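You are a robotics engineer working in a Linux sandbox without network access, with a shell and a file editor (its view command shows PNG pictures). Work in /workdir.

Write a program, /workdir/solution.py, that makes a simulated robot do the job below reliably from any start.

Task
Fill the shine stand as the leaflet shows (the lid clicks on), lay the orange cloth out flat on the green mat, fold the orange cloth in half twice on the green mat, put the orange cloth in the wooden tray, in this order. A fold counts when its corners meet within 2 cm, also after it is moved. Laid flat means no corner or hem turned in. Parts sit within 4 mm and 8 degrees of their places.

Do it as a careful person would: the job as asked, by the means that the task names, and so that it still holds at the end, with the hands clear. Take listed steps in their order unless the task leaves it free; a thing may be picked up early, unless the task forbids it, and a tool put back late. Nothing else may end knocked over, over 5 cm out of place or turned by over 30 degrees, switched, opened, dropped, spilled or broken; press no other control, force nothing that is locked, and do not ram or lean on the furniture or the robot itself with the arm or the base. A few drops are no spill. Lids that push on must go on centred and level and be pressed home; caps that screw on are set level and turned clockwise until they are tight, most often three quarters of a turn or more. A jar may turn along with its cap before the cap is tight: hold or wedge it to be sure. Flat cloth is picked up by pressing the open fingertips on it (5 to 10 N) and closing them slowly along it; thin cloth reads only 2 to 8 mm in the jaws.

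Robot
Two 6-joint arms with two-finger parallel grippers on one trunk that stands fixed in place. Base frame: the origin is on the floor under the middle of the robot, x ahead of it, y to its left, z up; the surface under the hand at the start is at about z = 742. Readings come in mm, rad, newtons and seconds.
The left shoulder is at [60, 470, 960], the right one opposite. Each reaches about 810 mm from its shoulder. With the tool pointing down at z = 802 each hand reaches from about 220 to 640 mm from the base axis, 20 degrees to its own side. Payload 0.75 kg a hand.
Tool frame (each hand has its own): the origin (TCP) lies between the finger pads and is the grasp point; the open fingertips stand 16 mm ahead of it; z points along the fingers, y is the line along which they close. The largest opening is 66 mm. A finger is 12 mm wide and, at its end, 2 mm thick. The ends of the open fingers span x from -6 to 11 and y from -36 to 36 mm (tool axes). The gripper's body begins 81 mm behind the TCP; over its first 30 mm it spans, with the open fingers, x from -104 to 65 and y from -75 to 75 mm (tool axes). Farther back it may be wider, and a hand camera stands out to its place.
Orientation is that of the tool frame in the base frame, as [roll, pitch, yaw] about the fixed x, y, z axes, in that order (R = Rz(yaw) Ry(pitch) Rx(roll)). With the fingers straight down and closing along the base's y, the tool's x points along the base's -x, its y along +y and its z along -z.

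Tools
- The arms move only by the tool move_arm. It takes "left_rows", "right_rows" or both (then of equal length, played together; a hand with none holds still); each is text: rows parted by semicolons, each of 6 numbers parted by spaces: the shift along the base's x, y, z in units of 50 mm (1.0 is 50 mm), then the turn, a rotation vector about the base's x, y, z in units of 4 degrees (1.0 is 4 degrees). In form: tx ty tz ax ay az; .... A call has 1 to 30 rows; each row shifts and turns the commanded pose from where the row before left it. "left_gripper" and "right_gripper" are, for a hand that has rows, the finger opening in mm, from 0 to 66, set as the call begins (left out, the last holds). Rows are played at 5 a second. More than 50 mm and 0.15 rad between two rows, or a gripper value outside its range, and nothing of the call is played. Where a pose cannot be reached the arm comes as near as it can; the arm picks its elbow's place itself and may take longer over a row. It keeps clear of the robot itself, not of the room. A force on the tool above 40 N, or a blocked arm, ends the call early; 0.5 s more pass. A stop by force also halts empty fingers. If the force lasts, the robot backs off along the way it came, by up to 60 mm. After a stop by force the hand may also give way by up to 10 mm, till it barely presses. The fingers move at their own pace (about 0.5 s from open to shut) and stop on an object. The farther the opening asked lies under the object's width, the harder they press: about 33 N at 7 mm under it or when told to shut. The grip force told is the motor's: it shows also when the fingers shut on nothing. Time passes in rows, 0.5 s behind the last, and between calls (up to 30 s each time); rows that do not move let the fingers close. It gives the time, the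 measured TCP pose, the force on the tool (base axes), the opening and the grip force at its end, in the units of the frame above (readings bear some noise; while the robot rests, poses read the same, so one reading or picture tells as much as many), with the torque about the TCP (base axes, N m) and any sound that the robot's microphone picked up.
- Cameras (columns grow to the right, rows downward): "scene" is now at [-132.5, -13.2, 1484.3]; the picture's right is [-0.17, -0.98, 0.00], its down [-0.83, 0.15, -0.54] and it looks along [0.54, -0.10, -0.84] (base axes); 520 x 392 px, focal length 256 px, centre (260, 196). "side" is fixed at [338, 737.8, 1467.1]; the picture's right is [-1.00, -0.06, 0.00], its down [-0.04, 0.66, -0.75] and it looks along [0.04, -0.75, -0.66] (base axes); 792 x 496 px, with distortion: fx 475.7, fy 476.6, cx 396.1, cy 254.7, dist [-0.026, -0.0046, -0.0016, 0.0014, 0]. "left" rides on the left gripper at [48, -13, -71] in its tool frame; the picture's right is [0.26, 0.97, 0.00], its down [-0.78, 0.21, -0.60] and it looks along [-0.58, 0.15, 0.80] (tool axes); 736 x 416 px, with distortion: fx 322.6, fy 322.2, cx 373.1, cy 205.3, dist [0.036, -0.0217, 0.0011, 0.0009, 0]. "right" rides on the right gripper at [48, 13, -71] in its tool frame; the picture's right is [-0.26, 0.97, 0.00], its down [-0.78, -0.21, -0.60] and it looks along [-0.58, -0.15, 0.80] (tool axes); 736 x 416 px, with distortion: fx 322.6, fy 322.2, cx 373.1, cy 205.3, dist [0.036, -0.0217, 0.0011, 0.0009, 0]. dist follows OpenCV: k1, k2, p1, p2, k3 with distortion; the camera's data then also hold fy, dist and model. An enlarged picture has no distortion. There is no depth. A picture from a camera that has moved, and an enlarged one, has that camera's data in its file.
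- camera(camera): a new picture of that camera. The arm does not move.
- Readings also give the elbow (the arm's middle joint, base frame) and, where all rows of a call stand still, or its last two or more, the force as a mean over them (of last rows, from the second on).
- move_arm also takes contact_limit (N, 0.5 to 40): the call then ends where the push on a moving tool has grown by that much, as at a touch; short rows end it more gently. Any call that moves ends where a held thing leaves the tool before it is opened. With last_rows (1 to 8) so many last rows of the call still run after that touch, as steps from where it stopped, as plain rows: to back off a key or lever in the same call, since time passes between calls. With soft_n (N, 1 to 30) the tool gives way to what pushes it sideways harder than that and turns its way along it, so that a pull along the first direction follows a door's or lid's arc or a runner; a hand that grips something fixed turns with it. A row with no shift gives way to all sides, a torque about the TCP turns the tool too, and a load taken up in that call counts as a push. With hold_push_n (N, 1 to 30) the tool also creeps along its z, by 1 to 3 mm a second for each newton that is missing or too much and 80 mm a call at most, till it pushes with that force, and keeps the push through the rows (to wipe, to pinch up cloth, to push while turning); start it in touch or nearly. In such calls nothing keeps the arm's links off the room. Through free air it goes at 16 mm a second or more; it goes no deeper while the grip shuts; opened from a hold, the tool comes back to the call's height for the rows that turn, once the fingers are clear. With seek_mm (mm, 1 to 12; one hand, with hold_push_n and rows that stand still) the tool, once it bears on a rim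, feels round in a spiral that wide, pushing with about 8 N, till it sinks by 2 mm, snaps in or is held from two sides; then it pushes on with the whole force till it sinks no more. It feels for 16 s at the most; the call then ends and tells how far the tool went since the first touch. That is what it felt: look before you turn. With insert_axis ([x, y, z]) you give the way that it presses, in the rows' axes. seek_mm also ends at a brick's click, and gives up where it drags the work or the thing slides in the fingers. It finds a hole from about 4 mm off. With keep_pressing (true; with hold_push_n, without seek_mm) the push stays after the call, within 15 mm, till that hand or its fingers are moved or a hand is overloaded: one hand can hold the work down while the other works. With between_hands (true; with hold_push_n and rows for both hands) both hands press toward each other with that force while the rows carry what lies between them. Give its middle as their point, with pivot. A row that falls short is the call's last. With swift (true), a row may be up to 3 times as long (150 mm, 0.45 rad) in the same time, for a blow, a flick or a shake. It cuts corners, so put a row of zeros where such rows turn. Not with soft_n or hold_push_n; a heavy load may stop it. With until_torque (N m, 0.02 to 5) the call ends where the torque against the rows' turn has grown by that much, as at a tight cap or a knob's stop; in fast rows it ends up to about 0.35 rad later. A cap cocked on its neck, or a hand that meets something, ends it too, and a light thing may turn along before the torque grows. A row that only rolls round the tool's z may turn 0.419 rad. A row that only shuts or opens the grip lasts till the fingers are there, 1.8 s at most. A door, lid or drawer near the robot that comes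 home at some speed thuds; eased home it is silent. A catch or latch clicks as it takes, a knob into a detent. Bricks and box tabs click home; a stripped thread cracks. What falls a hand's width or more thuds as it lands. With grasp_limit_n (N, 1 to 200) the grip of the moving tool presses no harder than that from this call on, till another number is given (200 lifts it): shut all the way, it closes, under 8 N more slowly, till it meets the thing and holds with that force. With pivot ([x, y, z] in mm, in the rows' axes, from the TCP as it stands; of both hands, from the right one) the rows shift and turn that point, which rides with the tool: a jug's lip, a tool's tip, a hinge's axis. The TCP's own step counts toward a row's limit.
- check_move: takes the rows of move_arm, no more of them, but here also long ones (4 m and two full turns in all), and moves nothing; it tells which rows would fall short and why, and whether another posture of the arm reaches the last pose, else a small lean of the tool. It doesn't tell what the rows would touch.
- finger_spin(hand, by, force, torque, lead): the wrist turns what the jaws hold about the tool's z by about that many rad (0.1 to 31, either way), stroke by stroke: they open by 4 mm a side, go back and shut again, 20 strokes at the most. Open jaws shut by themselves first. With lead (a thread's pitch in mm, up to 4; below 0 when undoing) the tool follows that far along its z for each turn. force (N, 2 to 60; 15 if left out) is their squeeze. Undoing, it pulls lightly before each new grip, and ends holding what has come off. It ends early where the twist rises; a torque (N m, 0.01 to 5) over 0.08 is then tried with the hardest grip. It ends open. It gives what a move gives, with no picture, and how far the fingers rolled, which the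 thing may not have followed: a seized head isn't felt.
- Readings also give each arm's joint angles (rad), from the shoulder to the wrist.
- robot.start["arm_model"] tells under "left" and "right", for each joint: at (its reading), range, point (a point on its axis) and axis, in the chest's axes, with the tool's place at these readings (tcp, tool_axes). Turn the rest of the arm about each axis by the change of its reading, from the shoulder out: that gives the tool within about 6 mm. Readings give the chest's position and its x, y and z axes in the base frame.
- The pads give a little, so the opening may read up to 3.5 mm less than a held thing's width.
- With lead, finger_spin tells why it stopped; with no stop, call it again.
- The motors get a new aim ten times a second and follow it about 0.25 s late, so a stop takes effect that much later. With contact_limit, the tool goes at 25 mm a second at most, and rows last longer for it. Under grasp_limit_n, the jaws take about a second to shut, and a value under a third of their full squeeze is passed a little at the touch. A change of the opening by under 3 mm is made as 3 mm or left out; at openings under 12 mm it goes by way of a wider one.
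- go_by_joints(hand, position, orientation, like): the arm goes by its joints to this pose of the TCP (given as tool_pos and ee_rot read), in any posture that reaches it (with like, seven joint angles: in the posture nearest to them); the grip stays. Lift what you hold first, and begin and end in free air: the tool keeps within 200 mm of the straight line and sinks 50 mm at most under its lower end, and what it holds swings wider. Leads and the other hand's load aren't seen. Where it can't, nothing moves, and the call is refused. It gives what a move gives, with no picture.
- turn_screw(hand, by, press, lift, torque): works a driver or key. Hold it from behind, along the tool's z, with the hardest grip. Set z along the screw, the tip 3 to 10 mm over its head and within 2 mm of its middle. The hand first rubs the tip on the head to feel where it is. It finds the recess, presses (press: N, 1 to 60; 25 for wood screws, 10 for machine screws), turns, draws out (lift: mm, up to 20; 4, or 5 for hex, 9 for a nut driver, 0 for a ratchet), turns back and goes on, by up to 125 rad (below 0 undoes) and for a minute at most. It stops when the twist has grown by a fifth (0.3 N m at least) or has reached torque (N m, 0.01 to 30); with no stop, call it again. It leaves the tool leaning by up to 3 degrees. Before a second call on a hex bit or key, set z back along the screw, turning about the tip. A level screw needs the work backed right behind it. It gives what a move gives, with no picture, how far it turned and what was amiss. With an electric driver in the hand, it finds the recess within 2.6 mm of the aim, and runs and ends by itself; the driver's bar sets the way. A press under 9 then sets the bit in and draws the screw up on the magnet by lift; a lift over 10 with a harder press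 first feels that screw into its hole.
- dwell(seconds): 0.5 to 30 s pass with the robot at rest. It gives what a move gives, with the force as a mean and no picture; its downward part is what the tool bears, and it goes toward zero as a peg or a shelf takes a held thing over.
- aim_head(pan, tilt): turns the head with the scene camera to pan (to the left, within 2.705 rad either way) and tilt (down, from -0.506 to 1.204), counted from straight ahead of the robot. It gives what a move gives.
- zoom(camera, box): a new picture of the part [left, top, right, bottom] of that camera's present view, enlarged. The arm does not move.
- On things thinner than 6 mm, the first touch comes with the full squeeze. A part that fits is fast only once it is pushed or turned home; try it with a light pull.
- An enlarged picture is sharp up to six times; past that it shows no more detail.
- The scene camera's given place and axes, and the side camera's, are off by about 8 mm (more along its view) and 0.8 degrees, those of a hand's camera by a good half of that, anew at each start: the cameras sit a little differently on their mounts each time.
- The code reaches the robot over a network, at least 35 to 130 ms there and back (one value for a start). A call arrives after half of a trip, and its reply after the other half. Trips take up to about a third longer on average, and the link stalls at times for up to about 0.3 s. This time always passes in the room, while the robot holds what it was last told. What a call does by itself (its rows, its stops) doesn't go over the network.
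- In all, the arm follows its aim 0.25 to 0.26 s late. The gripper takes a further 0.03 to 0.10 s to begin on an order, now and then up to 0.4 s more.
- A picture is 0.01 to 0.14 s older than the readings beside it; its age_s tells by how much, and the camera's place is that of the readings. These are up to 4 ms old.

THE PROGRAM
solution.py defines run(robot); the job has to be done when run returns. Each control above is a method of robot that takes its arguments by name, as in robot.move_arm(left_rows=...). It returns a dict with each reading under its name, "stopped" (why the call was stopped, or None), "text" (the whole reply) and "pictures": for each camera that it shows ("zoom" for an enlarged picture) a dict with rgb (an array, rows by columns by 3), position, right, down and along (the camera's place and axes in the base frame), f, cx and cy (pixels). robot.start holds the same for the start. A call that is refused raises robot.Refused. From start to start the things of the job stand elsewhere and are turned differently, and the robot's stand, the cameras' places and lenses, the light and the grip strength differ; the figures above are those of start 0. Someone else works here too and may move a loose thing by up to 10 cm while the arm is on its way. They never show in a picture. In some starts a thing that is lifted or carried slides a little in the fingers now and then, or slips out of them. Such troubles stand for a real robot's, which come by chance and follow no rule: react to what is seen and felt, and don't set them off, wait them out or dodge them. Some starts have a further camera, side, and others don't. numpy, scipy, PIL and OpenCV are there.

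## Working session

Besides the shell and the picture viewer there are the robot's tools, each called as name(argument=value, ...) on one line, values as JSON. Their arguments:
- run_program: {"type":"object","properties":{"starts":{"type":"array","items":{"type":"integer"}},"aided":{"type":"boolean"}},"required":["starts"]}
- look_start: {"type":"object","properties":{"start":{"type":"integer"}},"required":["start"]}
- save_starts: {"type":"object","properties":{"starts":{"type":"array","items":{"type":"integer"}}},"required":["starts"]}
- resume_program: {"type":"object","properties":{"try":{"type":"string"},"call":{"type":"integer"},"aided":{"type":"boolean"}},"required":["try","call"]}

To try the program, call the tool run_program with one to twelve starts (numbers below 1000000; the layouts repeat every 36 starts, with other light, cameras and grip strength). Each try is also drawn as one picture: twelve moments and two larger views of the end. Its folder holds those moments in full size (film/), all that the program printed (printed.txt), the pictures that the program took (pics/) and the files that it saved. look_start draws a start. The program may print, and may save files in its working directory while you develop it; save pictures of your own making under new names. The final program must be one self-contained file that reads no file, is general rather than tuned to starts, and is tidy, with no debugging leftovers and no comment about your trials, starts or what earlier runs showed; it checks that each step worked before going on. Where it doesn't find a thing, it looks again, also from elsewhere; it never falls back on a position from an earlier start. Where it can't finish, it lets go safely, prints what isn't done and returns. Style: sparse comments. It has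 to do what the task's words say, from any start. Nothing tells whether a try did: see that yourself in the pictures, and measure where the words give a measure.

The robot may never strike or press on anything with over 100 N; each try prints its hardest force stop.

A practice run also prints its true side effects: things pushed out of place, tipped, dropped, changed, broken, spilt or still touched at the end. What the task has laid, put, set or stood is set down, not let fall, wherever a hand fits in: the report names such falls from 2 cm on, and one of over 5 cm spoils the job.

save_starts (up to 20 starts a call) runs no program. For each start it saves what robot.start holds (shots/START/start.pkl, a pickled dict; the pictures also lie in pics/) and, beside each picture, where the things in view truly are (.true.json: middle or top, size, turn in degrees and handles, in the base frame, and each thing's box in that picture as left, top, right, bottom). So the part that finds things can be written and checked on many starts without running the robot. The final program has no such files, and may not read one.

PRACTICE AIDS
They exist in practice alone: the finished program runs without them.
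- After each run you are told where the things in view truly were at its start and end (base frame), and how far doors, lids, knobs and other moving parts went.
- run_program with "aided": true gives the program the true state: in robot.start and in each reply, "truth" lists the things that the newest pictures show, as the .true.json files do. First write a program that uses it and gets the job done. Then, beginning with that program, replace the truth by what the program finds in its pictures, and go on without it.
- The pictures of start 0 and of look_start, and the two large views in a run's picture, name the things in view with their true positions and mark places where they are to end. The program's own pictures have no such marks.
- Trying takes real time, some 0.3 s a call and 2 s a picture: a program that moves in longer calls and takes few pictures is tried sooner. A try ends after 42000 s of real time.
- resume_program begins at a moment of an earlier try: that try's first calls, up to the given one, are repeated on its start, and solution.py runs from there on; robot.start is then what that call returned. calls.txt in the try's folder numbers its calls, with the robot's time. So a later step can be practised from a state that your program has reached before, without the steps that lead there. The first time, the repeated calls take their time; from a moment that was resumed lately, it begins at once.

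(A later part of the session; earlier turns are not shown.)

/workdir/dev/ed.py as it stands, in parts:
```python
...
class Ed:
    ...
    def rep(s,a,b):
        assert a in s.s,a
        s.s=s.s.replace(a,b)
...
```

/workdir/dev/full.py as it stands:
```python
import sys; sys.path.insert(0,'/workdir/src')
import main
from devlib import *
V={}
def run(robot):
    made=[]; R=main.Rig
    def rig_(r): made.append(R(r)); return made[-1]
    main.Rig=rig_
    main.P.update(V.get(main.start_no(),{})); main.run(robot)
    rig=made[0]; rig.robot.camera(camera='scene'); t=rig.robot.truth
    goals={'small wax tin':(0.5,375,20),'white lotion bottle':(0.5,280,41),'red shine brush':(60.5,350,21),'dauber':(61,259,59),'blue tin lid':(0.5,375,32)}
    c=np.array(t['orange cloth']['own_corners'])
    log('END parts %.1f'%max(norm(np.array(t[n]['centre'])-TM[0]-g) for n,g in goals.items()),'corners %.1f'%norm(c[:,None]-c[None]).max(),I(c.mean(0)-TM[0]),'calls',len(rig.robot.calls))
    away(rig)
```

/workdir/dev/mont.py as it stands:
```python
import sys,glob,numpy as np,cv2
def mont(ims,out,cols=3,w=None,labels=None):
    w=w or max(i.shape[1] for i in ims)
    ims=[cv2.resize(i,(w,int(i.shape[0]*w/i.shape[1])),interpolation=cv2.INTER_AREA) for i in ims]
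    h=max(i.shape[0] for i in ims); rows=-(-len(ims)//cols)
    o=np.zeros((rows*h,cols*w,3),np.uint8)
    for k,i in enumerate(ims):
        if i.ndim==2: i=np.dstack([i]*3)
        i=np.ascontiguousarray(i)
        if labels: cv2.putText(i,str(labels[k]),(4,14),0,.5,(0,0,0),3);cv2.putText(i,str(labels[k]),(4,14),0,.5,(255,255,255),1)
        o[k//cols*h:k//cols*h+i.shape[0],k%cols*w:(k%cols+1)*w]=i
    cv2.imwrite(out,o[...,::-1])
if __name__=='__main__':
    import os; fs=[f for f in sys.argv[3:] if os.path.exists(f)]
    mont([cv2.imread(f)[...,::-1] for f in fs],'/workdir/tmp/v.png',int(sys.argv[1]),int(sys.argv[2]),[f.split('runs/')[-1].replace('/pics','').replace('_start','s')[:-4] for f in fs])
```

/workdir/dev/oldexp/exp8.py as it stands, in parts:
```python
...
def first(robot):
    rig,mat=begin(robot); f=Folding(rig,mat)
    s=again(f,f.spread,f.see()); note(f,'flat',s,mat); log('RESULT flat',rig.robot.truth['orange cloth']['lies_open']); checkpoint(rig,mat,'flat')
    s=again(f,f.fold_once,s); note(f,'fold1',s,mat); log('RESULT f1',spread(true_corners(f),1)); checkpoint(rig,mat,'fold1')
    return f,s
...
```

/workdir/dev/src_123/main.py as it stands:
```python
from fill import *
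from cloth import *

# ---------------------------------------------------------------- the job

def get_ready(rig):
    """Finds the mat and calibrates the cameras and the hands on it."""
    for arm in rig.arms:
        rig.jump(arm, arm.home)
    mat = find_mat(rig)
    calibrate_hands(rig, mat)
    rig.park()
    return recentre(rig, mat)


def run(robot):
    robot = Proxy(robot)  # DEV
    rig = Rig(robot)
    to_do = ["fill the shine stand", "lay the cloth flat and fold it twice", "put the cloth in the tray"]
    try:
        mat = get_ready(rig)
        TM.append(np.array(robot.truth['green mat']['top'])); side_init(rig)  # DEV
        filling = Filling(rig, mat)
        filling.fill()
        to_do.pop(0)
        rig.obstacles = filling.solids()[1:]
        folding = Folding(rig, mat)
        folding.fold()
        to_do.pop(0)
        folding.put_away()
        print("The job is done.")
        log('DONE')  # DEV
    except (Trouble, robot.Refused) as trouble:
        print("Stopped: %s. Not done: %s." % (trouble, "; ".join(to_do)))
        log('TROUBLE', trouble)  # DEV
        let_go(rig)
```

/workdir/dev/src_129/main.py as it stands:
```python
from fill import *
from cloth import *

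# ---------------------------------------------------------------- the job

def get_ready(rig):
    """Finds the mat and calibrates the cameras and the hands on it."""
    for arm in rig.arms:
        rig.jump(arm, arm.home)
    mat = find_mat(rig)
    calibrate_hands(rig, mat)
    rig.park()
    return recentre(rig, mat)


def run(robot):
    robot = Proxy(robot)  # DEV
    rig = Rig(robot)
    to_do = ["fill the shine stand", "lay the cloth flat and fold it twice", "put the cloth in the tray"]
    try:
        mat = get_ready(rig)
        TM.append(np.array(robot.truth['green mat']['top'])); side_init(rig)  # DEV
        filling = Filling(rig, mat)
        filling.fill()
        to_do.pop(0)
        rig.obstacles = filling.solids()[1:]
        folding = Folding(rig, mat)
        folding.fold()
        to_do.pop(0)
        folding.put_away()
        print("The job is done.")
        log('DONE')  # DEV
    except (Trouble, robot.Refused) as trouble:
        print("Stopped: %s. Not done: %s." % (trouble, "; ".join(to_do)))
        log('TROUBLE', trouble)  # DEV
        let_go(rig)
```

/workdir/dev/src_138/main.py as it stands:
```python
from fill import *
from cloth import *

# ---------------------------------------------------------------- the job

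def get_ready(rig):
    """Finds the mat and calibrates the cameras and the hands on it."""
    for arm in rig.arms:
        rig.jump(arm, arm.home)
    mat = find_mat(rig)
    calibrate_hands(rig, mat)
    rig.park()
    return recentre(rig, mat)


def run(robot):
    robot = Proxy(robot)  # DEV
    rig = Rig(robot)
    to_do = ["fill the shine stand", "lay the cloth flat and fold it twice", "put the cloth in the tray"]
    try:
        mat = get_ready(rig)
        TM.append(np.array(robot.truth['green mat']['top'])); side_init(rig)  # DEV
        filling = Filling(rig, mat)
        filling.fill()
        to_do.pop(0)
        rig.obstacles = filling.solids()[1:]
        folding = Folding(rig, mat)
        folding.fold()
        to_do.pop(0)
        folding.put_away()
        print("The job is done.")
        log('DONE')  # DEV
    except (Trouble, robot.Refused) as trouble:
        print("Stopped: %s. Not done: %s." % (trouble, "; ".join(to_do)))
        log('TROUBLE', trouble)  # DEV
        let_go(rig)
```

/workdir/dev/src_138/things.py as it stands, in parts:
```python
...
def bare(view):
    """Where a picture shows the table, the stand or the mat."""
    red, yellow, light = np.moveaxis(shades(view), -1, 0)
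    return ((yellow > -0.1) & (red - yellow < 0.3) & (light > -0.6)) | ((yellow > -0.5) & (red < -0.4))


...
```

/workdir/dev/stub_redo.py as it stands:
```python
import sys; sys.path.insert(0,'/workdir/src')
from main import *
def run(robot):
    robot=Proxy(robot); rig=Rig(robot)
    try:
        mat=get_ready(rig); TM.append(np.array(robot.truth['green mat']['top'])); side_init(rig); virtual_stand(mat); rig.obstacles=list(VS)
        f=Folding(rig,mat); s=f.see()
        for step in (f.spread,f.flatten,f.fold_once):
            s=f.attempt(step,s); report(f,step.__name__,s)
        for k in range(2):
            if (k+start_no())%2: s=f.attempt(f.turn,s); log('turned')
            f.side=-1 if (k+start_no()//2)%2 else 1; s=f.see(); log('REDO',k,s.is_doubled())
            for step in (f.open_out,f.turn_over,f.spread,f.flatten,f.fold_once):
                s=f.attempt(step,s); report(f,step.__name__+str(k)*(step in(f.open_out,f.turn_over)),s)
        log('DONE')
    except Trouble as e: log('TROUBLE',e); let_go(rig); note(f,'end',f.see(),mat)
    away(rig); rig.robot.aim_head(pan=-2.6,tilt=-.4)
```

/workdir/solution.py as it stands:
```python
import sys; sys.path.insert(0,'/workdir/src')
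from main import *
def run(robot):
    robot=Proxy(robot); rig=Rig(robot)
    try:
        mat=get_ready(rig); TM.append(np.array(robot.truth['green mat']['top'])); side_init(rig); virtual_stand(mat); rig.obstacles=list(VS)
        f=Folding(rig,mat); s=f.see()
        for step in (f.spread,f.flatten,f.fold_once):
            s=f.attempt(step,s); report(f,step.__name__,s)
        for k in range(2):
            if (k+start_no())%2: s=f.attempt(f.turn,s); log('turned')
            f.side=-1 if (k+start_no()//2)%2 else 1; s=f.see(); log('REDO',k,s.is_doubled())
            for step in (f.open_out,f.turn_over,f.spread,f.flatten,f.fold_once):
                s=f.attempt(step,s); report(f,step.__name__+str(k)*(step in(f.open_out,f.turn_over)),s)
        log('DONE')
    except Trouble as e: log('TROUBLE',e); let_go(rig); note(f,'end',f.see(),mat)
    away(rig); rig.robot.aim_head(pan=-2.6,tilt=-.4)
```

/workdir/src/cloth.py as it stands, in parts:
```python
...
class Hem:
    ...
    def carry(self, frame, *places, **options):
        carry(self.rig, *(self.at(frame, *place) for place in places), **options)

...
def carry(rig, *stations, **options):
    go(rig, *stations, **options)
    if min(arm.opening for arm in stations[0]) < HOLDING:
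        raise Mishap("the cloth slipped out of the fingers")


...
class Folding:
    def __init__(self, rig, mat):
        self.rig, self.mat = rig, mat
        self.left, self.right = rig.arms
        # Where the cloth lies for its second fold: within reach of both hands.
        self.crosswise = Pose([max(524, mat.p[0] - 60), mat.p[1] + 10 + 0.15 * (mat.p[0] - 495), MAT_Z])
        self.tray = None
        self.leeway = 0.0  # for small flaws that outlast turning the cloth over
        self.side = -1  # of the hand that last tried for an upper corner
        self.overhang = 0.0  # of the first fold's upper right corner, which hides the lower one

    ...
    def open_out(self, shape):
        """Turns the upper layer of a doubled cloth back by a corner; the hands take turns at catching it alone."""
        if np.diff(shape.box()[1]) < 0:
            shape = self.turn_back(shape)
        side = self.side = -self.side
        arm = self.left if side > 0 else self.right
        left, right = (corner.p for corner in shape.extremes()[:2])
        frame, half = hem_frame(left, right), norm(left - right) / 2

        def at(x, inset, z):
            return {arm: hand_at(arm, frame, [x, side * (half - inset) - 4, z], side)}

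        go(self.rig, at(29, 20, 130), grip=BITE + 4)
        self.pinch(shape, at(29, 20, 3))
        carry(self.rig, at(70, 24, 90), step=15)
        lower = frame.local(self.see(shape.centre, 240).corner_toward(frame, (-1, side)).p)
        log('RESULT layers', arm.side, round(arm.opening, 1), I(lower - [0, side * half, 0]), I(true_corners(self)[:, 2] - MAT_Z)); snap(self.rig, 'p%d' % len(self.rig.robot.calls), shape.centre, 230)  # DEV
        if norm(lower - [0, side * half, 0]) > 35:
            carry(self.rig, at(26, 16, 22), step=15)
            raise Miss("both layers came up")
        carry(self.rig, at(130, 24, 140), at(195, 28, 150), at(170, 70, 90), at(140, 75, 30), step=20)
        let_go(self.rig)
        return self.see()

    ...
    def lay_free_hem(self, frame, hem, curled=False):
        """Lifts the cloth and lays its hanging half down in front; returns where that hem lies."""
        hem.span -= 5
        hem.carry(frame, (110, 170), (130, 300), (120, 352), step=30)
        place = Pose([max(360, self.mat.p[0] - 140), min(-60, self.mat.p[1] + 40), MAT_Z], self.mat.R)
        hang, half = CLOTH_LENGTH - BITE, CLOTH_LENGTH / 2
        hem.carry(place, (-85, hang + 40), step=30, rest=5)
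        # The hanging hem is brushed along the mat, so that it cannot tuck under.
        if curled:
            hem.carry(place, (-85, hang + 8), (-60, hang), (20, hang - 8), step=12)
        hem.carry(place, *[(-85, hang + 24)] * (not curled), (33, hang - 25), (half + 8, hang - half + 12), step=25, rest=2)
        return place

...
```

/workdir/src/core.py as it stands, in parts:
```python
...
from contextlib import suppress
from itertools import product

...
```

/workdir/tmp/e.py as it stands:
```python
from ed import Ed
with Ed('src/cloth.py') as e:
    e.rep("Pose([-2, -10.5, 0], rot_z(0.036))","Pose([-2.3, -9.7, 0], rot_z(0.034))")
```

run_program(starts=[977,980,990,981,968,961,975,986], aided=true)

```text
start 977: the program ran to its end; ended at 490 s after 283 calls; force stops 0; side effects: none; picture: runs/149_start977/film.png
truly, at the start (base frame, mm): small wax tin middle [346.0, 110.0, 754.0], turned 154.0 degrees; white lotion bottle middle [350.0, 238.0, 775.0], turned -147.0 degrees; red shine brush middle [446.0, 107.0, 756.0], turned 115.0 degrees; dauber middle [455.0, 280.0, 797.0], turned -90.0 degrees; blue tin lid middle [590.0, 302.0, 745.0], turned -35.0 degrees; orange cloth middle [527.0, -128.0, 753.0], its own corners [[588.0, -10.0, 744.0], [685.0, -136.0, 743.0], [512.0, -275.0, 743.0], [336.0, -83.0, 743.0]], 51% lying open; green mat top [545.0, -150.0, 742.0], turned -90.0 degrees; wooden tray top [515.0, -500.0, 745.0], turned -90.0 degrees; steel shank middle [405.0, 400.0, 762.0], turned 0.0 degrees; wooden tray middle [515.0, -500.0, 753.0], turned -90.0 degrees; cork filler middle [510.0, 400.0, 762.0], turned 0.0 degrees
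truly, at the end (base frame, mm): small wax tin middle [346.0, 110.0, 754.0], turned 154.0 degrees; white lotion bottle middle [350.0, 238.0, 775.0], turned -147.0 degrees; red shine brush middle [446.0, 107.0, 756.0], turned 115.0 degrees; dauber middle [455.0, 280.0, 797.0], turned -90.0 degrees; blue tin lid middle [590.0, 302.0, 745.0], turned -35.0 degrees; orange cloth middle [434.0, -101.0, 745.0], its own corners [[348.0, 55.0, 743.0], [350.0, -245.0, 743.0], [355.0, -251.0, 745.0], [352.0, 45.0, 746.0]], 52% lying open; green mat top [545.0, -150.0, 742.0], turned -90.0 degrees; wooden tray top [515.0, -500.0, 745.0], turned -90.0 degrees

start 980: the program ran to its end; ended at 303 s after 186 calls; force stops 0; side effects: none; picture: runs/149_start980/film.png
truly, at the start (base frame, mm): small wax tin middle [295.0, 96.0, 754.0], turned 152.0 degrees; white lotion bottle middle [288.0, 283.0, 775.0], turned -95.0 degrees; red shine brush middle [386.0, 135.0, 755.0], turned 112.0 degrees; dauber middle [405.0, 230.0, 797.0], turned -90.0 degrees; blue tin lid middle [295.0, 211.0, 745.0], turned -87.0 degrees; orange cloth middle [543.0, -166.0, 753.0], its own corners [[643.0, -80.0, 744.0], [688.0, -232.0, 743.0], [471.0, -297.0, 743.0], [381.0, -54.0, 743.0]], 52% lying open; green mat top [495.0, -200.0, 742.0], turned -90.0 degrees; wooden tray top [465.0, -550.0, 745.0], turned -90.0 degrees; steel shank middle [355.0, 350.0, 762.0], turned 0.0 degrees; cork filler middle [460.0, 350.0, 762.0], turned 0.0 degrees
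truly, at the end (base frame, mm): small wax tin middle [295.0, 96.0, 754.0], turned 152.0 degrees; white lotion bottle middle [288.0, 283.0, 775.0], turned -95.0 degrees; red shine brush middle [386.0, 135.0, 755.0], turned 112.0 degrees; dauber middle [405.0, 230.0, 797.0], turned -90.0 degrees; blue tin lid middle [295.0, 211.0, 745.0], turned -87.0 degrees; orange cloth middle [458.0, -163.0, 743.0], its own corners [[588.0, 33.0, 756.0], [665.0, -254.0, 755.0], [328.0, -349.0, 743.0], [287.0, -72.0, 743.0]], 100% lying open; green mat top [495.0, -200.0, 742.0], turned -90.0 degrees; wooden tray top [465.0, -550.0, 745.0], turned -90.0 degrees
Trying again: both layers came up

start 990: the program ran to its end; ended at 253 s after 157 calls; force stops 0; side effects: none; picture: runs/149_start990/film.png
truly, at the start (base frame, mm): small wax tin middle [309.0, 128.0, 755.0], turned -52.0 degrees; white lotion bottle middle [379.0, 377.0, 775.0], turned -4.0 degrees; red shine brush middle [442.0, 221.0, 755.0], turned -62.0 degrees; dauber middle [455.0, 330.0, 797.0], turned -90.0 degrees; blue tin lid middle [343.0, 265.0, 745.0], turned 143.0 degrees; orange cloth middle [569.0, -108.0, 753.0], its own corners [[666.0, -17.0, 744.0], [716.0, -166.0, 743.0], [504.0, -244.0, 743.0], [402.0, -3.0, 743.0]], 52% lying open; green mat top [545.0, -100.0, 742.0], turned -90.0 degrees; wooden tray top [515.0, -450.0, 745.0], turned -90.0 degrees; steel shank middle [405.0, 450.0, 762.0], turned 0.0 degrees; cork filler middle [510.0, 450.0, 762.0], turned 0.0 degrees; pale heel lift middle [405.0, 541.0, 763.0], turned -90.0 degrees
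truly, at the end (base frame, mm): small wax tin middle [309.0, 128.0, 755.0], turned -52.0 degrees; white lotion bottle middle [379.0, 377.0, 775.0], turned -4.0 degrees; red shine brush middle [442.0, 221.0, 755.0], turned -62.0 degrees; dauber middle [455.0, 330.0, 797.0], turned -90.0 degrees; blue tin lid middle [343.0, 265.0, 745.0], turned 143.0 degrees; orange cloth middle [496.0, -79.0, 744.0], its own corners [[640.0, 106.0, 753.0], [697.0, -184.0, 753.0], [350.0, -256.0, 743.0], [348.0, 40.0, 743.0]], 96% lying open; green mat top [545.0, -100.0, 742.0], turned -90.0 degrees; wooden tray top [515.0, -450.0, 745.0], turned -90.0 degrees

start 981: the program ran to its end; ended at 467 s after 278 calls; force stops 0; side effects: none; picture: runs/149_start981/film.png
truly, at the start (base frame, mm): small wax tin middle [344.0, 170.0, 754.0], turned -172.0 degrees; white lotion bottle middle [506.0, 380.0, 775.0], turned -176.0 degrees; red shine brush middle [409.0, 196.0, 755.0], turned -93.0 degrees; dauber middle [405.0, 330.0, 797.0], turned -90.0 degrees; blue tin lid middle [342.0, 270.0, 745.0], turned 82.0 degrees; orange cloth middle [488.0, -37.0, 753.0], its own corners [[560.0, 77.0, 744.0], [645.0, -59.0, 743.0], [465.0, -181.0, 743.0], [301.0, 25.0, 743.0]], 52% lying open; green mat top [495.0, -100.0, 742.0], turned -90.0 degrees; wooden tray top [465.0, -450.0, 745.0], turned -90.0 degrees; steel shank middle [355.0, 450.0, 762.0], turned 0.0 degrees; cork filler middle [460.0, 450.0, 762.0], turned 0.0 degrees; pale heel lift middle [355.0, 541.0, 763.0], turned -90.0 degrees; dark heel lift middle [460.0, 541.0, 763.0], turned -90.0 degrees
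truly, at the end (base frame, mm): white lotion bottle middle [506.0, 380.0, 775.0], turned -176.0 degrees; red shine brush middle [409.0, 196.0, 755.0], turned -93.0 degrees; dauber middle [405.0, 330.0, 797.0], turned -90.0 degrees; blue tin lid middle [342.0, 270.0, 745.0], turned 82.0 degrees; orange cloth middle [390.0, -59.0, 745.0], its own corners [[303.0, 98.0, 743.0], [308.0, -201.0, 743.0], [314.0, -209.0, 745.0], [301.0, 85.0, 743.0]], 51% lying open; green mat top [495.0, -100.0, 742.0], turned -90.0 degrees; wooden tray top [465.0, -450.0, 745.0], turned -90.0 degrees

start 968: the program ran to its end; ended at 274 s after 167 calls; force stops 0; side effects: none; picture: runs/149_start968/film.png
truly, at the start (base frame, mm): small wax tin middle [475.0, 125.0, 754.0], turned 47.0 degrees; white lotion bottle middle [363.0, 171.0, 775.0], turned 76.0 degrees; red shine brush middle [460.0, 213.0, 755.0], turned 163.0 degrees; dauber middle [505.0, 280.0, 797.0], turned -90.0 degrees; blue tin lid middle [611.0, 325.0, 745.0], turned -119.0 degrees; orange cloth middle [557.0, -133.0, 753.0], its own corners [[646.0, -34.0, 744.0], [709.0, -179.0, 743.0], [503.0, -273.0, 743.0], [382.0, -41.0, 743.0]], 52% lying open; green mat top [595.0, -150.0, 742.0], turned -90.0 degrees; wooden tray top [565.0, -500.0, 745.0], turned -90.0 degrees; steel shank middle [455.0, 400.0, 762.0], turned 0.0 degrees; cork filler middle [560.0, 400.0, 762.0], turned 0.0 degrees; pale heel lift middle [455.0, 491.0, 763.0], turned -90.0 degrees; dark heel lift middle [560.0, 491.0, 763.0], turned -90.0 degrees
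truly, at the end (base frame, mm): small wax tin middle [475.0, 125.0, 754.0], turned 47.0 degrees; white lotion bottle middle [363.0, 171.0, 775.0], turned 76.0 degrees; red shine brush middle [460.0, 213.0, 755.0], turned 163.0 degrees; dauber middle [505.0, 280.0, 797.0], turned -90.0 degrees; blue tin lid middle [611.0, 325.0, 745.0], turned -119.0 degrees; orange cloth middle [483.0, -97.0, 746.0], its own corners [[395.0, 55.0, 743.0], [403.0, -244.0, 745.0], [412.0, -245.0, 746.0], [415.0, 38.0, 764.0]], 49% lying open; green mat top [595.0, -150.0, 742.0], turned -90.0 degrees; wooden tray top [565.0, -500.0, 745.0], turned -90.0 degrees

start 961: the program ran to its end; ended at 482 s after 280 calls; force stops 0; side effects: none; picture: runs/149_start961/film.png
truly, at the start (base frame, mm): small wax tin middle [346.0, 109.0, 754.0], turned 102.0 degrees; white lotion bottle middle [346.0, 324.0, 775.0], turned -108.0 degrees; red shine brush middle [435.0, 107.0, 756.0], turned -115.0 degrees; dauber middle [455.0, 280.0, 797.0], turned -90.0 degrees; blue tin lid middle [374.0, 229.0, 745.0], turned 83.0 degrees; orange cloth middle [559.0, -182.0, 752.0], its own corners [[654.0, -90.0, 743.0], [704.0, -241.0, 743.0], [505.0, -317.0, 743.0], [396.0, -73.0, 743.0]], 53% lying open; green mat top [545.0, -150.0, 742.0], turned -90.0 degrees; wooden tray top [515.0, -500.0, 745.0], turned -90.0 degrees; steel shank middle [405.0, 400.0, 762.0], turned 0.0 degrees; cork filler middle [510.0, 400.0, 762.0], turned 0.0 degrees
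truly, at the end (base frame, mm): small wax tin middle [371.0, 126.0, 754.0], turned 103.0 degrees; white lotion bottle middle [346.0, 324.0, 775.0], turned -108.0 degrees; red shine brush middle [440.0, 110.0, 756.0], turned -113.0 degrees; dauber middle [455.0, 280.0, 797.0], turned -90.0 degrees; blue tin lid middle [374.0, 229.0, 745.0], turned 83.0 degrees; orange cloth middle [440.0, -102.0, 745.0], its own corners [[352.0, 54.0, 743.0], [356.0, -245.0, 743.0], [363.0, -250.0, 743.0], [354.0, 45.0, 745.0]], 52% lying open; green mat top [545.0, -150.0, 742.0], turned -90.0 degrees; wooden tray top [515.0, -500.0, 745.0], turned -90.0 degrees

start 975: the program ran to its end; ended at 459 s after 276 calls; force stops 0; side effects: none; picture: runs/149_start975/film.png
truly, at the start (base frame, mm): small wax tin middle [305.0, 183.0, 754.0], turned 148.0 degrees; white lotion bottle middle [502.0, 366.0, 775.0], turned 154.0 degrees; red shine brush middle [406.0, 233.0, 755.0], turned -81.0 degrees; dauber middle [405.0, 330.0, 797.0], turned -90.0 degrees; blue tin lid middle [332.0, 305.0, 745.0], turned -2.0 degrees; orange cloth middle [461.0, -101.0, 753.0], its own corners [[550.0, -1.0, 744.0], [613.0, -147.0, 743.0], [410.0, -242.0, 743.0], [287.0, -7.0, 743.0]], 52% lying open; green mat top [495.0, -100.0, 742.0], turned -90.0 degrees; wooden tray top [465.0, -450.0, 745.0], turned -90.0 degrees
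truly, at the end (base frame, mm): small wax tin middle [305.0, 183.0, 754.0], turned 148.0 degrees; red shine brush middle [406.0, 233.0, 755.0], turned -81.0 degrees; orange cloth middle [384.0, -55.0, 745.0], its own corners [[300.0, 104.0, 743.0], [295.0, -197.0, 743.0], [299.0, -201.0, 746.0], [304.0, 93.0, 746.0]], 52% lying open; green mat top [495.0, -100.0, 742.0], turned -90.0 degrees; wooden tray top [465.0, -450.0, 745.0], turned -90.0 degrees

start 986: the program ran to its end; ended at 458 s after 282 calls; force stops 0; side effects: none; picture: runs/149_start986/film.png
truly, at the start (base frame, mm): small wax tin middle [255.0, 252.0, 754.0], turned 127.0 degrees; white lotion bottle middle [319.0, 380.0, 775.0], turned 158.0 degrees; red shine brush middle [340.0, 201.0, 755.0], turned -108.0 degrees; dauber middle [355.0, 330.0, 797.0], turned -90.0 degrees; blue tin lid middle [245.0, 359.0, 745.0], turned -142.0 degrees; orange cloth middle [499.0, -142.0, 753.0], its own corners [[602.0, -55.0, 744.0], [644.0, -208.0, 743.0], [432.0, -277.0, 743.0], [331.0, -29.0, 743.0]], 53% lying open; green mat top [445.0, -100.0, 742.0], turned -90.0 degrees; wooden tray top [415.0, -450.0, 745.0], turned -90.0 degrees; cork filler middle [410.0, 450.0, 762.0], turned 0.0 degrees; steel shank middle [305.0, 450.0, 762.0], turned 0.0 degrees; dark heel lift middle [410.0, 541.0, 763.0], turned -90.0 degrees; pale heel lift middle [305.0, 541.0, 763.0], turned -90.0 degrees; steel toe plate middle [516.0, 538.0, 761.0], turned -90.0 degrees; pale heel lift middle [410.0, 636.0, 763.0], turned -90.0 degrees; leaflet middle [779.0, 100.0, 873.0], turned -90.0 degrees; dark heel lift middle [305.0, 636.0, 763.0], turned -90.0 degrees
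truly, at the end (base frame, mm): small wax tin middle [255.0, 252.0, 754.0], turned 127.0 degrees; white lotion bottle middle [319.0, 380.0, 775.0], turned 158.0 degrees; red shine brush middle [340.0, 201.0, 755.0], turned -108.0 degrees; dauber middle [355.0, 330.0, 797.0], turned -90.0 degrees; blue tin lid middle [245.0, 359.0, 745.0], turned -142.0 degrees; orange cloth middle [382.0, -54.0, 744.0], its own corners [[300.0, 104.0, 743.0], [291.0, -193.0, 743.0], [300.0, -202.0, 745.0], [298.0, 90.0, 743.0]], 52% lying open; green mat top [445.0, -100.0, 742.0], turned -90.0 degrees; wooden tray top [415.0, -450.0, 745.0], turned -90.0 degrees
```

```bash
cd /workdir; cp dev/solution_138.py solution.py; for d in runs/149_start*; do echo == $d; sed -n '/REDO 0/,$p' $d/log.txt | grep -E "RESULT|TROUBLE|SAY|STOPPED|turned|TEXT [0-9]|TEXT close|NOTE turn|DONE" | uniq | sed 's/RESULT //; s/NOTE turn_over. FL,FR,NR,NL/over/; s/ seen//' | cut -c1-80 | tr '\n' ';'; echo; done; python3 dev/mont.py 4 320 runs/149_start{980,990,968}/v_{open_out0,turn_over0,flat0,end}.png
```

```text
== runs/149_start961
layers right 2.4 [-8,13,0] [1,1,76,1];over [[-70,184,1],[-95,-103,6],[-170,-122,1],[-177,172,2]] ;flat 0.99 [298,347,293,348];flat 1.0 [299,353,297,356];f1 xy 17 3d 17 [[7, -9, 3], [15, -5, -3]];layers left 2.2 [-8,1,0] [1,4,1,72];over [[-69,185,3],[-66,-104,2],[-176,-126,1],[-187,175,1]] ;flat 0.99 [298,342,293,347];flat 1.0 [298,344,295,354];f1 xy 9 3d 9 [[1, -9, 2], [6, -5, 0]];DONE;
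== runs/149_start968
layers right 1.9 [0,10,0] [1,1,77,1];over [[-71,183,1],[-97,-104,6],[-174,-119,1],[-164,180,1]] ;flat 0.99 [300,353,292,331];flat 1.0 [300,355,297,347];TROUBLE the corners of the first fold do not meet;
== runs/149_start975
layers left 2.5 [-9,-1,0] [1,2,1,73];over [[-71,181,2],[-84,-102,8],[-174,-131,1],[-189,165,1]] ;flat 0.99 [293,345,294,349];flat 1.0 [293,351,296,348];f1 xy 10 3d 13 [[2, -7, 3], [7, -6, 8]];layers right 2.2 [-5,3,0] [1,1,76,1];over [[-67,183,2],[-76,-112,2],[-179,-133,1],[-188,166,1]] ;flat 1.0 [300,350,294,347];flat 1.0 [300,355,297,352];f1 xy 12 3d 12 [[4, -10, 3], [4, -3, 3]];DONE;
== runs/149_start977
layers right 2.3 [-8,12,0] [1,1,75,1];over [[-71,188,2],[-93,-103,6],[-169,-119,1],[-162,179,1]] ;flat 1.0 [299,348,295,346];flat 1.0 [299,349,297,348];f1 xy 7 3d 8 [[2, -6, 2], [2, -5, 1]];layers left 2.7 [-10,-1,0] [1,4,1,73];over [[-50,189,5],[-74,-104,6],[-179,-113,1],[-160,188,1]] ;flat 1.0 [299,348,294,348];flat 1.0 [299,354,297,351];f1 xy 11 3d 11 [[4, -9, 3], [5, -5, 2]];DONE;
== runs/149_start980
layers right 4.0 [118,-22,0] [1,68,74,3];SAY open_out both layers came up;layers left 2.5 [-1,15,0] [1,1,2,80];over [[-65,190,3],[-78,-100,7],[-169,-117,1],[-141,165,1]] ;flat 0.99 [297,351,270,301];TROUBLE the cloth does not lie flat;
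== runs/149_start981
layers right 2.7 [-20,18,0] [1,1,59,1];over [[-64,185,2],[-90,-103,6],[-174,-131,1],[-182,167,1]] ;flat 1.0 [301,347,296,348];flat 1.0 [301,353,299,350];f1 xy 14 3d 14 [[0, -12, 1], [11, -7, 1]];layers left 2.7 [-10,-1,0] [1,2,1,73];over [[-63,187,2],[-72,-106,4],[-160,-135,1],[-184,164,1]] ;flat 0.99 [298,352,293,347];flat 1.0 [297,356,295,353];f1 xy 13 3d 13 [[-1, -13, 0], [6, -7, 2]];DONE;
== runs/149_start986
layers left 2.5 [-10,7,0] [1,1,1,80];over [[-22,185,4],[-25,-105,9],[-122,-116,1],[-126,184,1]] ;flat 1.0 [300,357,296,347];flat 1.0 [300,360,299,352];f1 xy 11 3d 11 [[0, -11, 1], [3, -3, 1]];turned;layers right 2.5 [-5,6,0] [1,1,76,1];over [[-17,185,3],[-22,-109,3],[-132,-116,1],[-118,184,1]] ;flat 1.0 [300,351,295,348];flat 1.0 [300,356,295,349];f1 xy 14 3d 14 [[-1, -14, 0], [9, -8, 2]];DONE;
== runs/149_start990
layers left 2.6 [-6,-1,0] [1,1,1,88];over [[-73,181,3],[-71,-99,26],[-173,-129,1],[-151,163,1]] ;flat 0.95 [297,352,291,308];TROUBLE the cloth does not lie flat;
```

View /workdir/tmp/v.png

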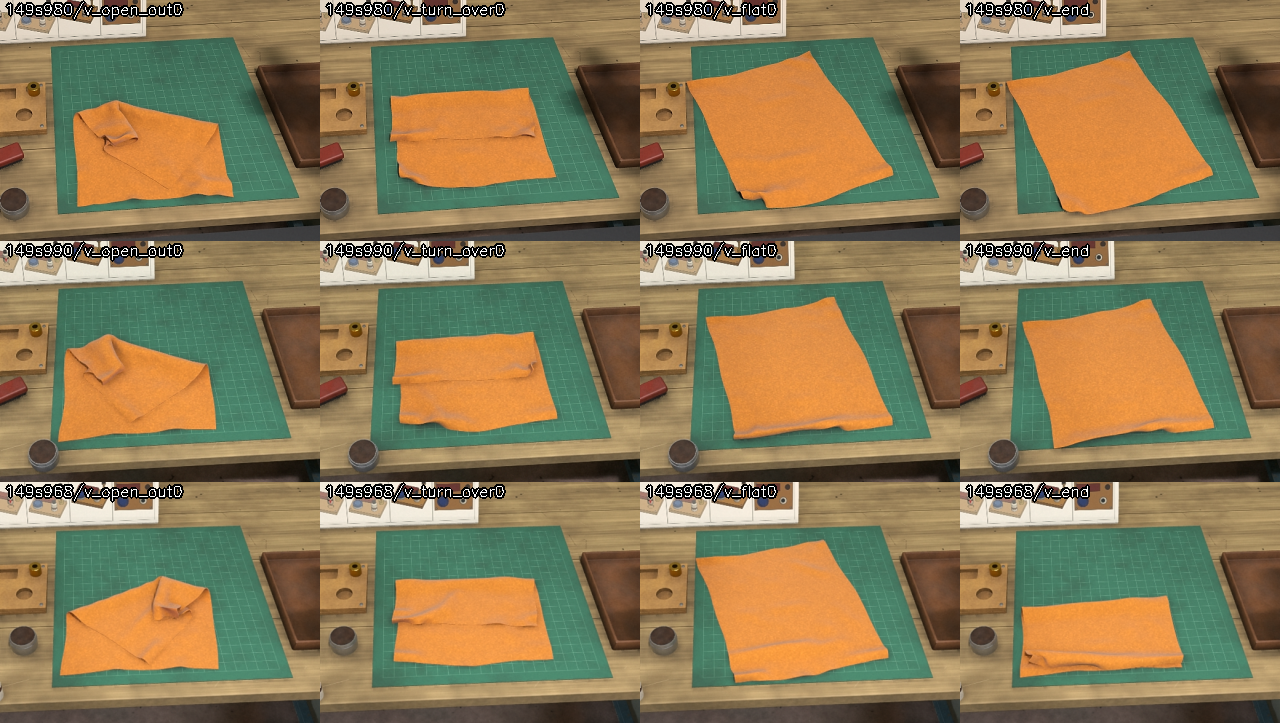

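```bash
cd /workdir; PYTHONPATH=dev python3 - <<'E'
from ed import Ed
with Ed('src/cloth.py') as e:
    e.rep("""        # The hanging hem is brushed along the mat, so that it cannot tuck under.
        if curled:
            hem.carry(place, (-85, hang + 8), (-60, hang), (20, hang - 8), step=12)
        hem.carry(place, *[(-85, hang + 24)] * (not curled), (33, hang - 25), (half + 8, hang - half + 12), step=25, rest=2)
""","""        # The hanging hem is brushed along the mat, so that it cannot tuck under; a curled one for longer.
        if curled:
            hem.carry(place, (-85, hang + 8), (-60, hang), (20, hang - 8), step=12)
        start = [] if curled else [(-85, hang + 24)]
        hem.carry(place, *start, (33, hang - 25), (half + 8, hang - half + 12), step=25, rest=2)
""")
    e.rep("        self.side = -1  # of the hand that last tried for an upper corner\n","        self.sides = cycle((-1, 1))  # the hands take turns at catching an upper corner\n")
    e.rep("        side = self.side = -self.side\n","        side = next(self.sides)\n")
    e.rep("Turns the upper layer of a doubled cloth back by a corner; the hands take turns at catching it alone.","Turns the upper layer of a doubled cloth back by one corner, till the lower hem lies bare.")
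E
grep -n "itertools" src/*.py; sed -i 's/^from itertools import product/from itertools import cycle, product/' src/core.py; grep -n "itertools" src/*.py
sed -i 's/f.side=-1 if (k+start_no()\/\/2)%2 else 1; //' dev/stub_redo.py
python3 dev/build.py tmp/built.py && python3 dev/lint.py tmp/built.py
sed "s/^V={}/V={s:{'fail':f} for s,f in ((977,'turn'),(968,'fold_again'),(961,'fold_again'),(986,'turn'),(980,'fold_again'),(990,'turn'))}/" dev/full.py > solution.py; python3 -c "import runpy; print(runpy.run_path('solution.py')['V'])"
```

```text
src/core.py:3:from itertools import product
src/core.py:3:from itertools import cycle, product
undefined set() lines 2360
{977: {'fail': 'turn'}, 968: {'fail': 'fold_again'}, 961: {'fail': 'fold_again'}, 986: {'fail': 'turn'}, 980: {'fail': 'fold_again'}, 990: {'fail': 'turn'}}
```

run_program(starts=[977,968,961,986,980,990], aided=true)

```text
start 977: the program ran to its end; ended at 846 s after 533 calls; force stops 0; side effects: none; picture: runs/150_start977/film.png
truly, at the start (base frame, mm): small wax tin middle [346.0, 110.0, 754.0], turned 154.0 degrees; white lotion bottle middle [350.0, 238.0, 775.0], turned -147.0 degrees; red shine brush middle [446.0, 107.0, 756.0], turned 115.0 degrees; dauber middle [455.0, 280.0, 797.0], turned -90.0 degrees; blue tin lid middle [590.0, 302.0, 745.0], turned -35.0 degrees; orange cloth middle [527.0, -128.0, 753.0], its own corners [[588.0, -10.0, 744.0], [685.0, -136.0, 743.0], [512.0, -275.0, 743.0], [336.0, -83.0, 743.0]], 51% lying open; green mat top [545.0, -150.0, 742.0], turned -90.0 degrees; wooden tray top [515.0, -500.0, 745.0], turned -90.0 degrees; steel shank middle [405.0, 400.0, 762.0], turned 0.0 degrees; wooden tray middle [515.0, -500.0,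 753.0], turned -90.0 degrees; cork filler middle [510.0, 400.0, 762.0], turned 0.0 degrees
truly, at the end (base frame, mm): small wax tin middle [545.0, 225.0, 762.0], turned -175.0 degrees; white lotion bottle middle [546.0, 131.0, 783.0], turned -131.0 degrees; red shine brush middle [607.0, 200.0, 763.0], turned 90.0 degrees; dauber middle [606.0, 109.0, 801.0], turned -93.0 degrees; blue tin lid middle [545.0, 225.0, 774.0], turned 10.0 degrees; orange cloth middle [510.0, -494.0, 751.0], its own corners [[604.0, -429.0, 754.0], [598.0, -428.0, 748.0], [600.0, -430.0, 749.0], [598.0, -436.0, 750.0]], 25% lying open; green mat top [545.0, -150.0, 742.0], turned -90.0 degrees; wooden tray top [515.0, -500.0, 745.0], turned -90.0 degrees; steel shank middle [405.0, 400.0, 762.0], turned 0.0 degrees; cork filler middle [510.0, 400.0, 762.0], turned 0.0 degrees; wooden tray middle [515.0, -500.0, 753.0], turned -90.0 degrees
Laying the cloth out again: forced
Trying again: both layers came up
Laying the cloth out again: the cloth does not lie flat
[ WARN:0@1117.675] global loadsave.cpp:1063 imwrite_ Unsupported depth image for selected encoder is fallbacked to CV_8U.
The job is done.

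start 968: the program ran to its end; ended at 196 s after 132 calls; force stops 0; side effects: none; picture: runs/150_start968/film.png
truly, at the start (base frame, mm): small wax tin middle [475.0, 125.0, 754.0], turned 47.0 degrees; white lotion bottle middle [363.0, 171.0, 775.0], turned 76.0 degrees; red shine brush middle [460.0, 213.0, 755.0], turned 163.0 degrees; dauber middle [505.0, 280.0, 797.0], turned -90.0 degrees; blue tin lid middle [611.0, 325.0, 745.0], turned -119.0 degrees; orange cloth middle [557.0, -133.0, 753.0], its own corners [[646.0, -34.0, 744.0], [709.0, -179.0, 743.0], [503.0, -273.0, 743.0], [382.0, -41.0, 743.0]], 52% lying open; green mat top [595.0, -150.0, 742.0], turned -90.0 degrees; wooden tray top [565.0, -500.0, 745.0], turned -90.0 degrees; steel shank middle [455.0, 400.0, 762.0], turned 0.0 degrees; cork filler middle [560.0, 400.0, 762.0], turned 0.0 degrees; pale heel lift middle [455.0, 491.0, 763.0], turned -90.0 degrees; dark heel lift middle [560.0, 491.0, 763.0], turned -90.0 degrees
truly, at the end (base frame, mm): small wax tin middle [595.0, 226.0, 762.0], turned 107.0 degrees; white lotion bottle middle [363.0, 171.0, 775.0], turned 76.0 degrees; red shine brush middle [655.0, 201.0, 768.0], turned -90.0 degrees; dauber middle [505.0, 280.0, 797.0], turned -90.0 degrees; blue tin lid middle [595.0, 226.0, 774.0], turned -89.0 degrees; orange cloth middle [557.0, -133.0, 753.0], its own corners [[646.0, -34.0, 744.0], [709.0, -179.0, 743.0], [503.0, -273.0, 743.0], [382.0, -41.0, 743.0]], 52% lying open; green mat top [595.0, -150.0, 742.0], turned -90.0 degrees; wooden tray top [565.0, -500.0, 745.0], turned -90.0 degrees
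Stopped: the brush is out of reach. Not done: fill the shine stand; lay the cloth flat and fold it twice; put the cloth in the tray.

start 961: the program ran to its end; ended at 526 s after 357 calls; force stops 0; side effects: none; picture: runs/150_start961/film.png
truly, at the start (base frame, mm): small wax tin middle [346.0, 109.0, 754.0], turned 102.0 degrees; white lotion bottle middle [346.0, 324.0, 775.0], turned -108.0 degrees; red shine brush middle [435.0, 107.0, 756.0], turned -115.0 degrees; dauber middle [455.0, 280.0, 797.0], turned -90.0 degrees; blue tin lid middle [374.0, 229.0, 745.0], turned 83.0 degrees; orange cloth middle [559.0, -182.0, 752.0], its own corners [[654.0, -90.0, 743.0], [704.0, -241.0, 743.0], [505.0, -317.0, 743.0], [396.0, -73.0, 743.0]], 53% lying open; green mat top [545.0, -150.0, 742.0], turned -90.0 degrees; wooden tray top [515.0, -500.0, 745.0], turned -90.0 degrees; steel shank middle [405.0, 400.0, 762.0], turned 0.0 degrees; cork filler middle [510.0, 400.0, 762.0], turned 0.0 degrees
truly, at the end (base frame, mm): small wax tin middle [545.0, 226.0, 762.0], turned 133.0 degrees; white lotion bottle middle [545.0, 131.0, 783.0], turned -123.0 degrees; red shine brush middle [605.0, 201.0, 763.0], turned -90.0 degrees; dauber middle [606.0, 110.0, 801.0], turned -90.0 degrees; blue tin lid middle [545.0, 226.0, 774.0], turned 70.0 degrees; orange cloth middle [484.0, -101.0, 744.0], its own corners [[596.0, 93.0, 769.0], [695.0, -179.0, 756.0], [361.0, -293.0, 744.0], [350.0, -22.0, 745.0]], 94% lying open; green mat top [545.0, -150.0, 742.0], turned -90.0 degrees; wooden tray top [515.0, -500.0, 745.0], turned -90.0 degrees
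Laying the cloth out again: forced
Laying the cloth out again: the cloth does not lie flat
Trying again: no two corners of the cloth are in sight
Trying again: no two corners of the cloth are in sight
Trying again: no two corners of the cloth are in sight
Laying the cloth out again: no two corners of the cloth are in sight
Trying again: no two corners of the cloth are in sight
Trying again: no two corners of the cloth are in sight
Trying again: no two corners of the cloth are in sight
Laying the cloth out again: no two corners of the cloth are in sight
Trying again: no two corners of the cloth are in sight
Trying again: no two corners of the cloth are in sight
Trying again: no two corners of the cloth are in sight
Laying the cloth out again: no two corners of the cloth are in sight
Stopped: the cloth could not be folded neatly. Not done: lay the cloth flat and fold it twice; put the cloth in the tray.

start 986: the program ran to its end; ended at 387 s after 289 calls; force stops 0; side effects: none; picture: runs/150_start986/film.png
truly, at the start (base frame, mm): small wax tin middle [255.0, 252.0, 754.0], turned 127.0 degrees; white lotion bottle middle [319.0, 380.0, 775.0], turned 158.0 degrees; red shine brush middle [340.0, 201.0, 755.0], turned -108.0 degrees; dauber middle [355.0, 330.0, 797.0], turned -90.0 degrees; blue tin lid middle [245.0, 359.0, 745.0], turned -142.0 degrees; orange cloth middle [499.0, -142.0, 753.0], its own corners [[602.0, -55.0, 744.0], [644.0, -208.0, 743.0], [432.0, -277.0, 743.0], [331.0, -29.0, 743.0]], 53% lying open; green mat top [445.0, -100.0, 742.0], turned -90.0 degrees; wooden tray top [415.0, -450.0, 745.0], turned -90.0 degrees; cork filler middle [410.0, 450.0, 762.0], turned 0.0 degrees; steel shank middle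 [305.0, 450.0, 762.0], turned 0.0 degrees; dark heel lift middle [410.0, 541.0, 763.0], turned -90.0 degrees; pale heel lift middle [305.0, 541.0, 763.0], turned -90.0 degrees; steel toe plate middle [516.0, 538.0, 761.0], turned -90.0 degrees; pale heel lift middle [410.0, 636.0, 763.0], turned -90.0 degrees; leaflet middle [779.0, 100.0, 873.0], turned -90.0 degrees; dark heel lift middle [305.0, 636.0, 763.0], turned -90.0 degrees
truly, at the end (base frame, mm): small wax tin middle [445.0, 275.0, 762.0], turned 111.0 degrees; white lotion bottle middle [445.0, 181.0, 783.0], turned 173.0 degrees; red shine brush middle [505.0, 251.0, 763.0], turned -90.0 degrees; dauber middle [506.0, 159.0, 801.0], turned -90.0 degrees; blue tin lid middle [445.0, 275.0, 774.0], turned -171.0 degrees; orange cloth middle [404.0, -71.0, 751.0], its own corners [[272.0, 46.0, 743.0], [304.0, -153.0, 744.0], [315.0, -117.0, 745.0], [400.0, -20.0, 744.0]], 46% lying open; green mat top [445.0, -100.0, 742.0], turned -90.0 degrees; wooden tray top [415.0, -450.0, 745.0], turned -90.0 degrees
Laying the cloth out again: forced
Trying again: both layers came up
Trying again: no two corners of the cloth are in sight
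Trying again: no two corners of the cloth are in sight
Trying again: no two corners of the cloth are in sight
Laying the cloth out again: no two corners of the cloth are in sight
Trying again: no two corners of the cloth are in sight
Trying again: no two corners of the cloth are in sight
Trying again: no two corners of the cloth are in sight
Laying the cloth out again: no two corners of the cloth are in sight
Trying again: no two corners of the cloth are in sight
Trying again: no two corners of the cloth are in sight
Trying again: no two corners of the cloth are in sight
Laying the cloth out again: no two corners of the cloth are in sight
Trying again: no two corners of the cloth are in sight
Trying again: no two corners of the cloth are in sight
Trying again: no two corners of the cloth are in sight
Laying the cloth out again: no two corners of the cloth are in sight
Stopped: the cloth could not be folded neatly. Not done: lay the cloth flat and fold it twice; put the cloth in the tray.

start 980: the program ran to its end; ended at 670 s after 441 calls; force stops 0; side effects: none; picture: runs/150_start980/film.png
truly, at the start (base frame, mm): small wax tin middle [295.0, 96.0, 754.0], turned 152.0 degrees; white lotion bottle middle [288.0, 283.0, 775.0], turned -95.0 degrees; red shine brush middle [386.0, 135.0, 755.0], turned 112.0 degrees; dauber middle [405.0, 230.0, 797.0], turned -90.0 degrees; blue tin lid middle [295.0, 211.0, 745.0], turned -87.0 degrees; orange cloth middle [543.0, -166.0, 753.0], its own corners [[643.0, -80.0, 744.0], [688.0, -232.0, 743.0], [471.0, -297.0, 743.0], [381.0, -54.0, 743.0]], 52% lying open; green mat top [495.0, -200.0, 742.0], turned -90.0 degrees; wooden tray top [465.0, -550.0, 745.0], turned -90.0 degrees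; steel shank middle [355.0, 350.0, 762.0], turned 0.0 degrees; cork filler middle [460.0, 350.0, 762.0], turned 0.0 degrees
truly, at the end (base frame, mm): small wax tin middle [495.0, 175.0, 762.0], turned -177.0 degrees; white lotion bottle middle [496.0, 80.0, 783.0], turned -124.0 degrees; red shine brush middle [556.0, 151.0, 763.0], turned 90.0 degrees; dauber middle [555.0, 59.0, 801.0], turned -105.0 degrees; blue tin lid middle [495.0, 175.0, 774.0], turned -178.0 degrees; orange cloth middle [462.0, -539.0, 750.0], its own corners [[556.0, -468.0, 751.0], [547.0, -472.0, 746.0], [543.0, -471.0, 748.0], [545.0, -473.0, 749.0]], 26% lying open; green mat top [495.0, -200.0, 742.0], turned -90.0 degrees; wooden tray top [465.0, -550.0, 745.0], turned -90.0 degrees; steel shank middle [355.0, 350.0, 762.0], turned 0.0 degrees; dark heel lift middle [460.0, 441.0, 763.0], turned -90.0 degrees; cork filler middle [460.0, 350.0, 762.0], turned 0.0 degrees; wooden tray middle [465.0, -550.0, 753.0], turned -90.0 degrees; steel toe plate middle [566.0, 438.0, 761.0], turned -90.0 degrees; ribbed top piece middle [565.0, 536.0, 763.0], turned -90.0 degrees
Laying the cloth out again: forced
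[ WARN:0@827.086] global loadsave.cpp:1063 imwrite_ Unsupported depth image for selected encoder is fallbacked to CV_8U.
The job is done.

start 990: the program ran to its end; ended at 650 s after 432 calls; force stops 0; side effects: none; picture: runs/150_start990/film.png
truly, at the start (base frame, mm): small wax tin middle [309.0, 128.0, 755.0], turned -52.0 degrees; white lotion bottle middle [379.0, 377.0, 775.0], turned -4.0 degrees; red shine brush middle [442.0, 221.0, 755.0], turned -62.0 degrees; dauber middle [455.0, 330.0, 797.0], turned -90.0 degrees; blue tin lid middle [343.0, 265.0, 745.0], turned 143.0 degrees; orange cloth middle [569.0, -108.0, 753.0], its own corners [[666.0, -17.0, 744.0], [716.0, -166.0, 743.0], [504.0, -244.0, 743.0], [402.0, -3.0, 743.0]], 52% lying open; green mat top [545.0, -100.0, 742.0], turned -90.0 degrees; wooden tray top [515.0, -450.0, 745.0], turned -90.0 degrees; steel shank middle [405.0, 450.0, 762.0], turned 0.0 degrees; cork filler middle [510.0, 450.0, 762.0], turned 0.0 degrees; pale heel lift middle [405.0, 541.0, 763.0], turned -90.0 degrees
truly, at the end (base frame, mm): small wax tin middle [545.0, 275.0, 762.0], turned -22.0 degrees; white lotion bottle middle [545.0, 180.0, 783.0], turned -20.0 degrees; red shine brush middle [606.0, 249.0, 763.0], turned -90.0 degrees; dauber middle [606.0, 158.0, 801.0], turned -105.0 degrees; blue tin lid middle [545.0, 275.0, 774.0], turned 155.0 degrees; orange cloth middle [511.0, -440.0, 750.0], its own corners [[596.0, -365.0, 758.0], [594.0, -369.0, 746.0], [596.0, -366.0, 747.0], [592.0, -370.0, 750.0]], 26% lying open; green mat top [545.0, -100.0, 742.0], turned -90.0 degrees; wooden tray top [515.0, -450.0, 745.0], turned -90.0 degrees; steel shank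 middle [405.0, 450.0, 762.0], turned 0.0 degrees; pale heel lift middle [405.0, 541.0, 763.0], turned -90.0 degrees; dark heel lift middle [405.0, 636.0, 763.0], turned -90.0 degrees; cork filler middle [510.0, 450.0, 762.0], turned 0.0 degrees; dark heel lift middle [510.0, 541.0, 763.0], turned -90.0 degrees; wooden tray middle [515.0, -450.0, 753.0], turned -90.0 degrees; pale heel lift middle [510.0, 636.0, 763.0], turned -90.0 degrees; steel toe plate middle [616.0, 538.0, 761.0], turned -90.0 degrees
Laying the cloth out again: forced
Trying again: both layers came up
[ WARN:0@800.610] global loadsave.cpp:1063 imwrite_ Unsupported depth image for selected encoder is fallbacked to CV_8U.
The job is done.
```

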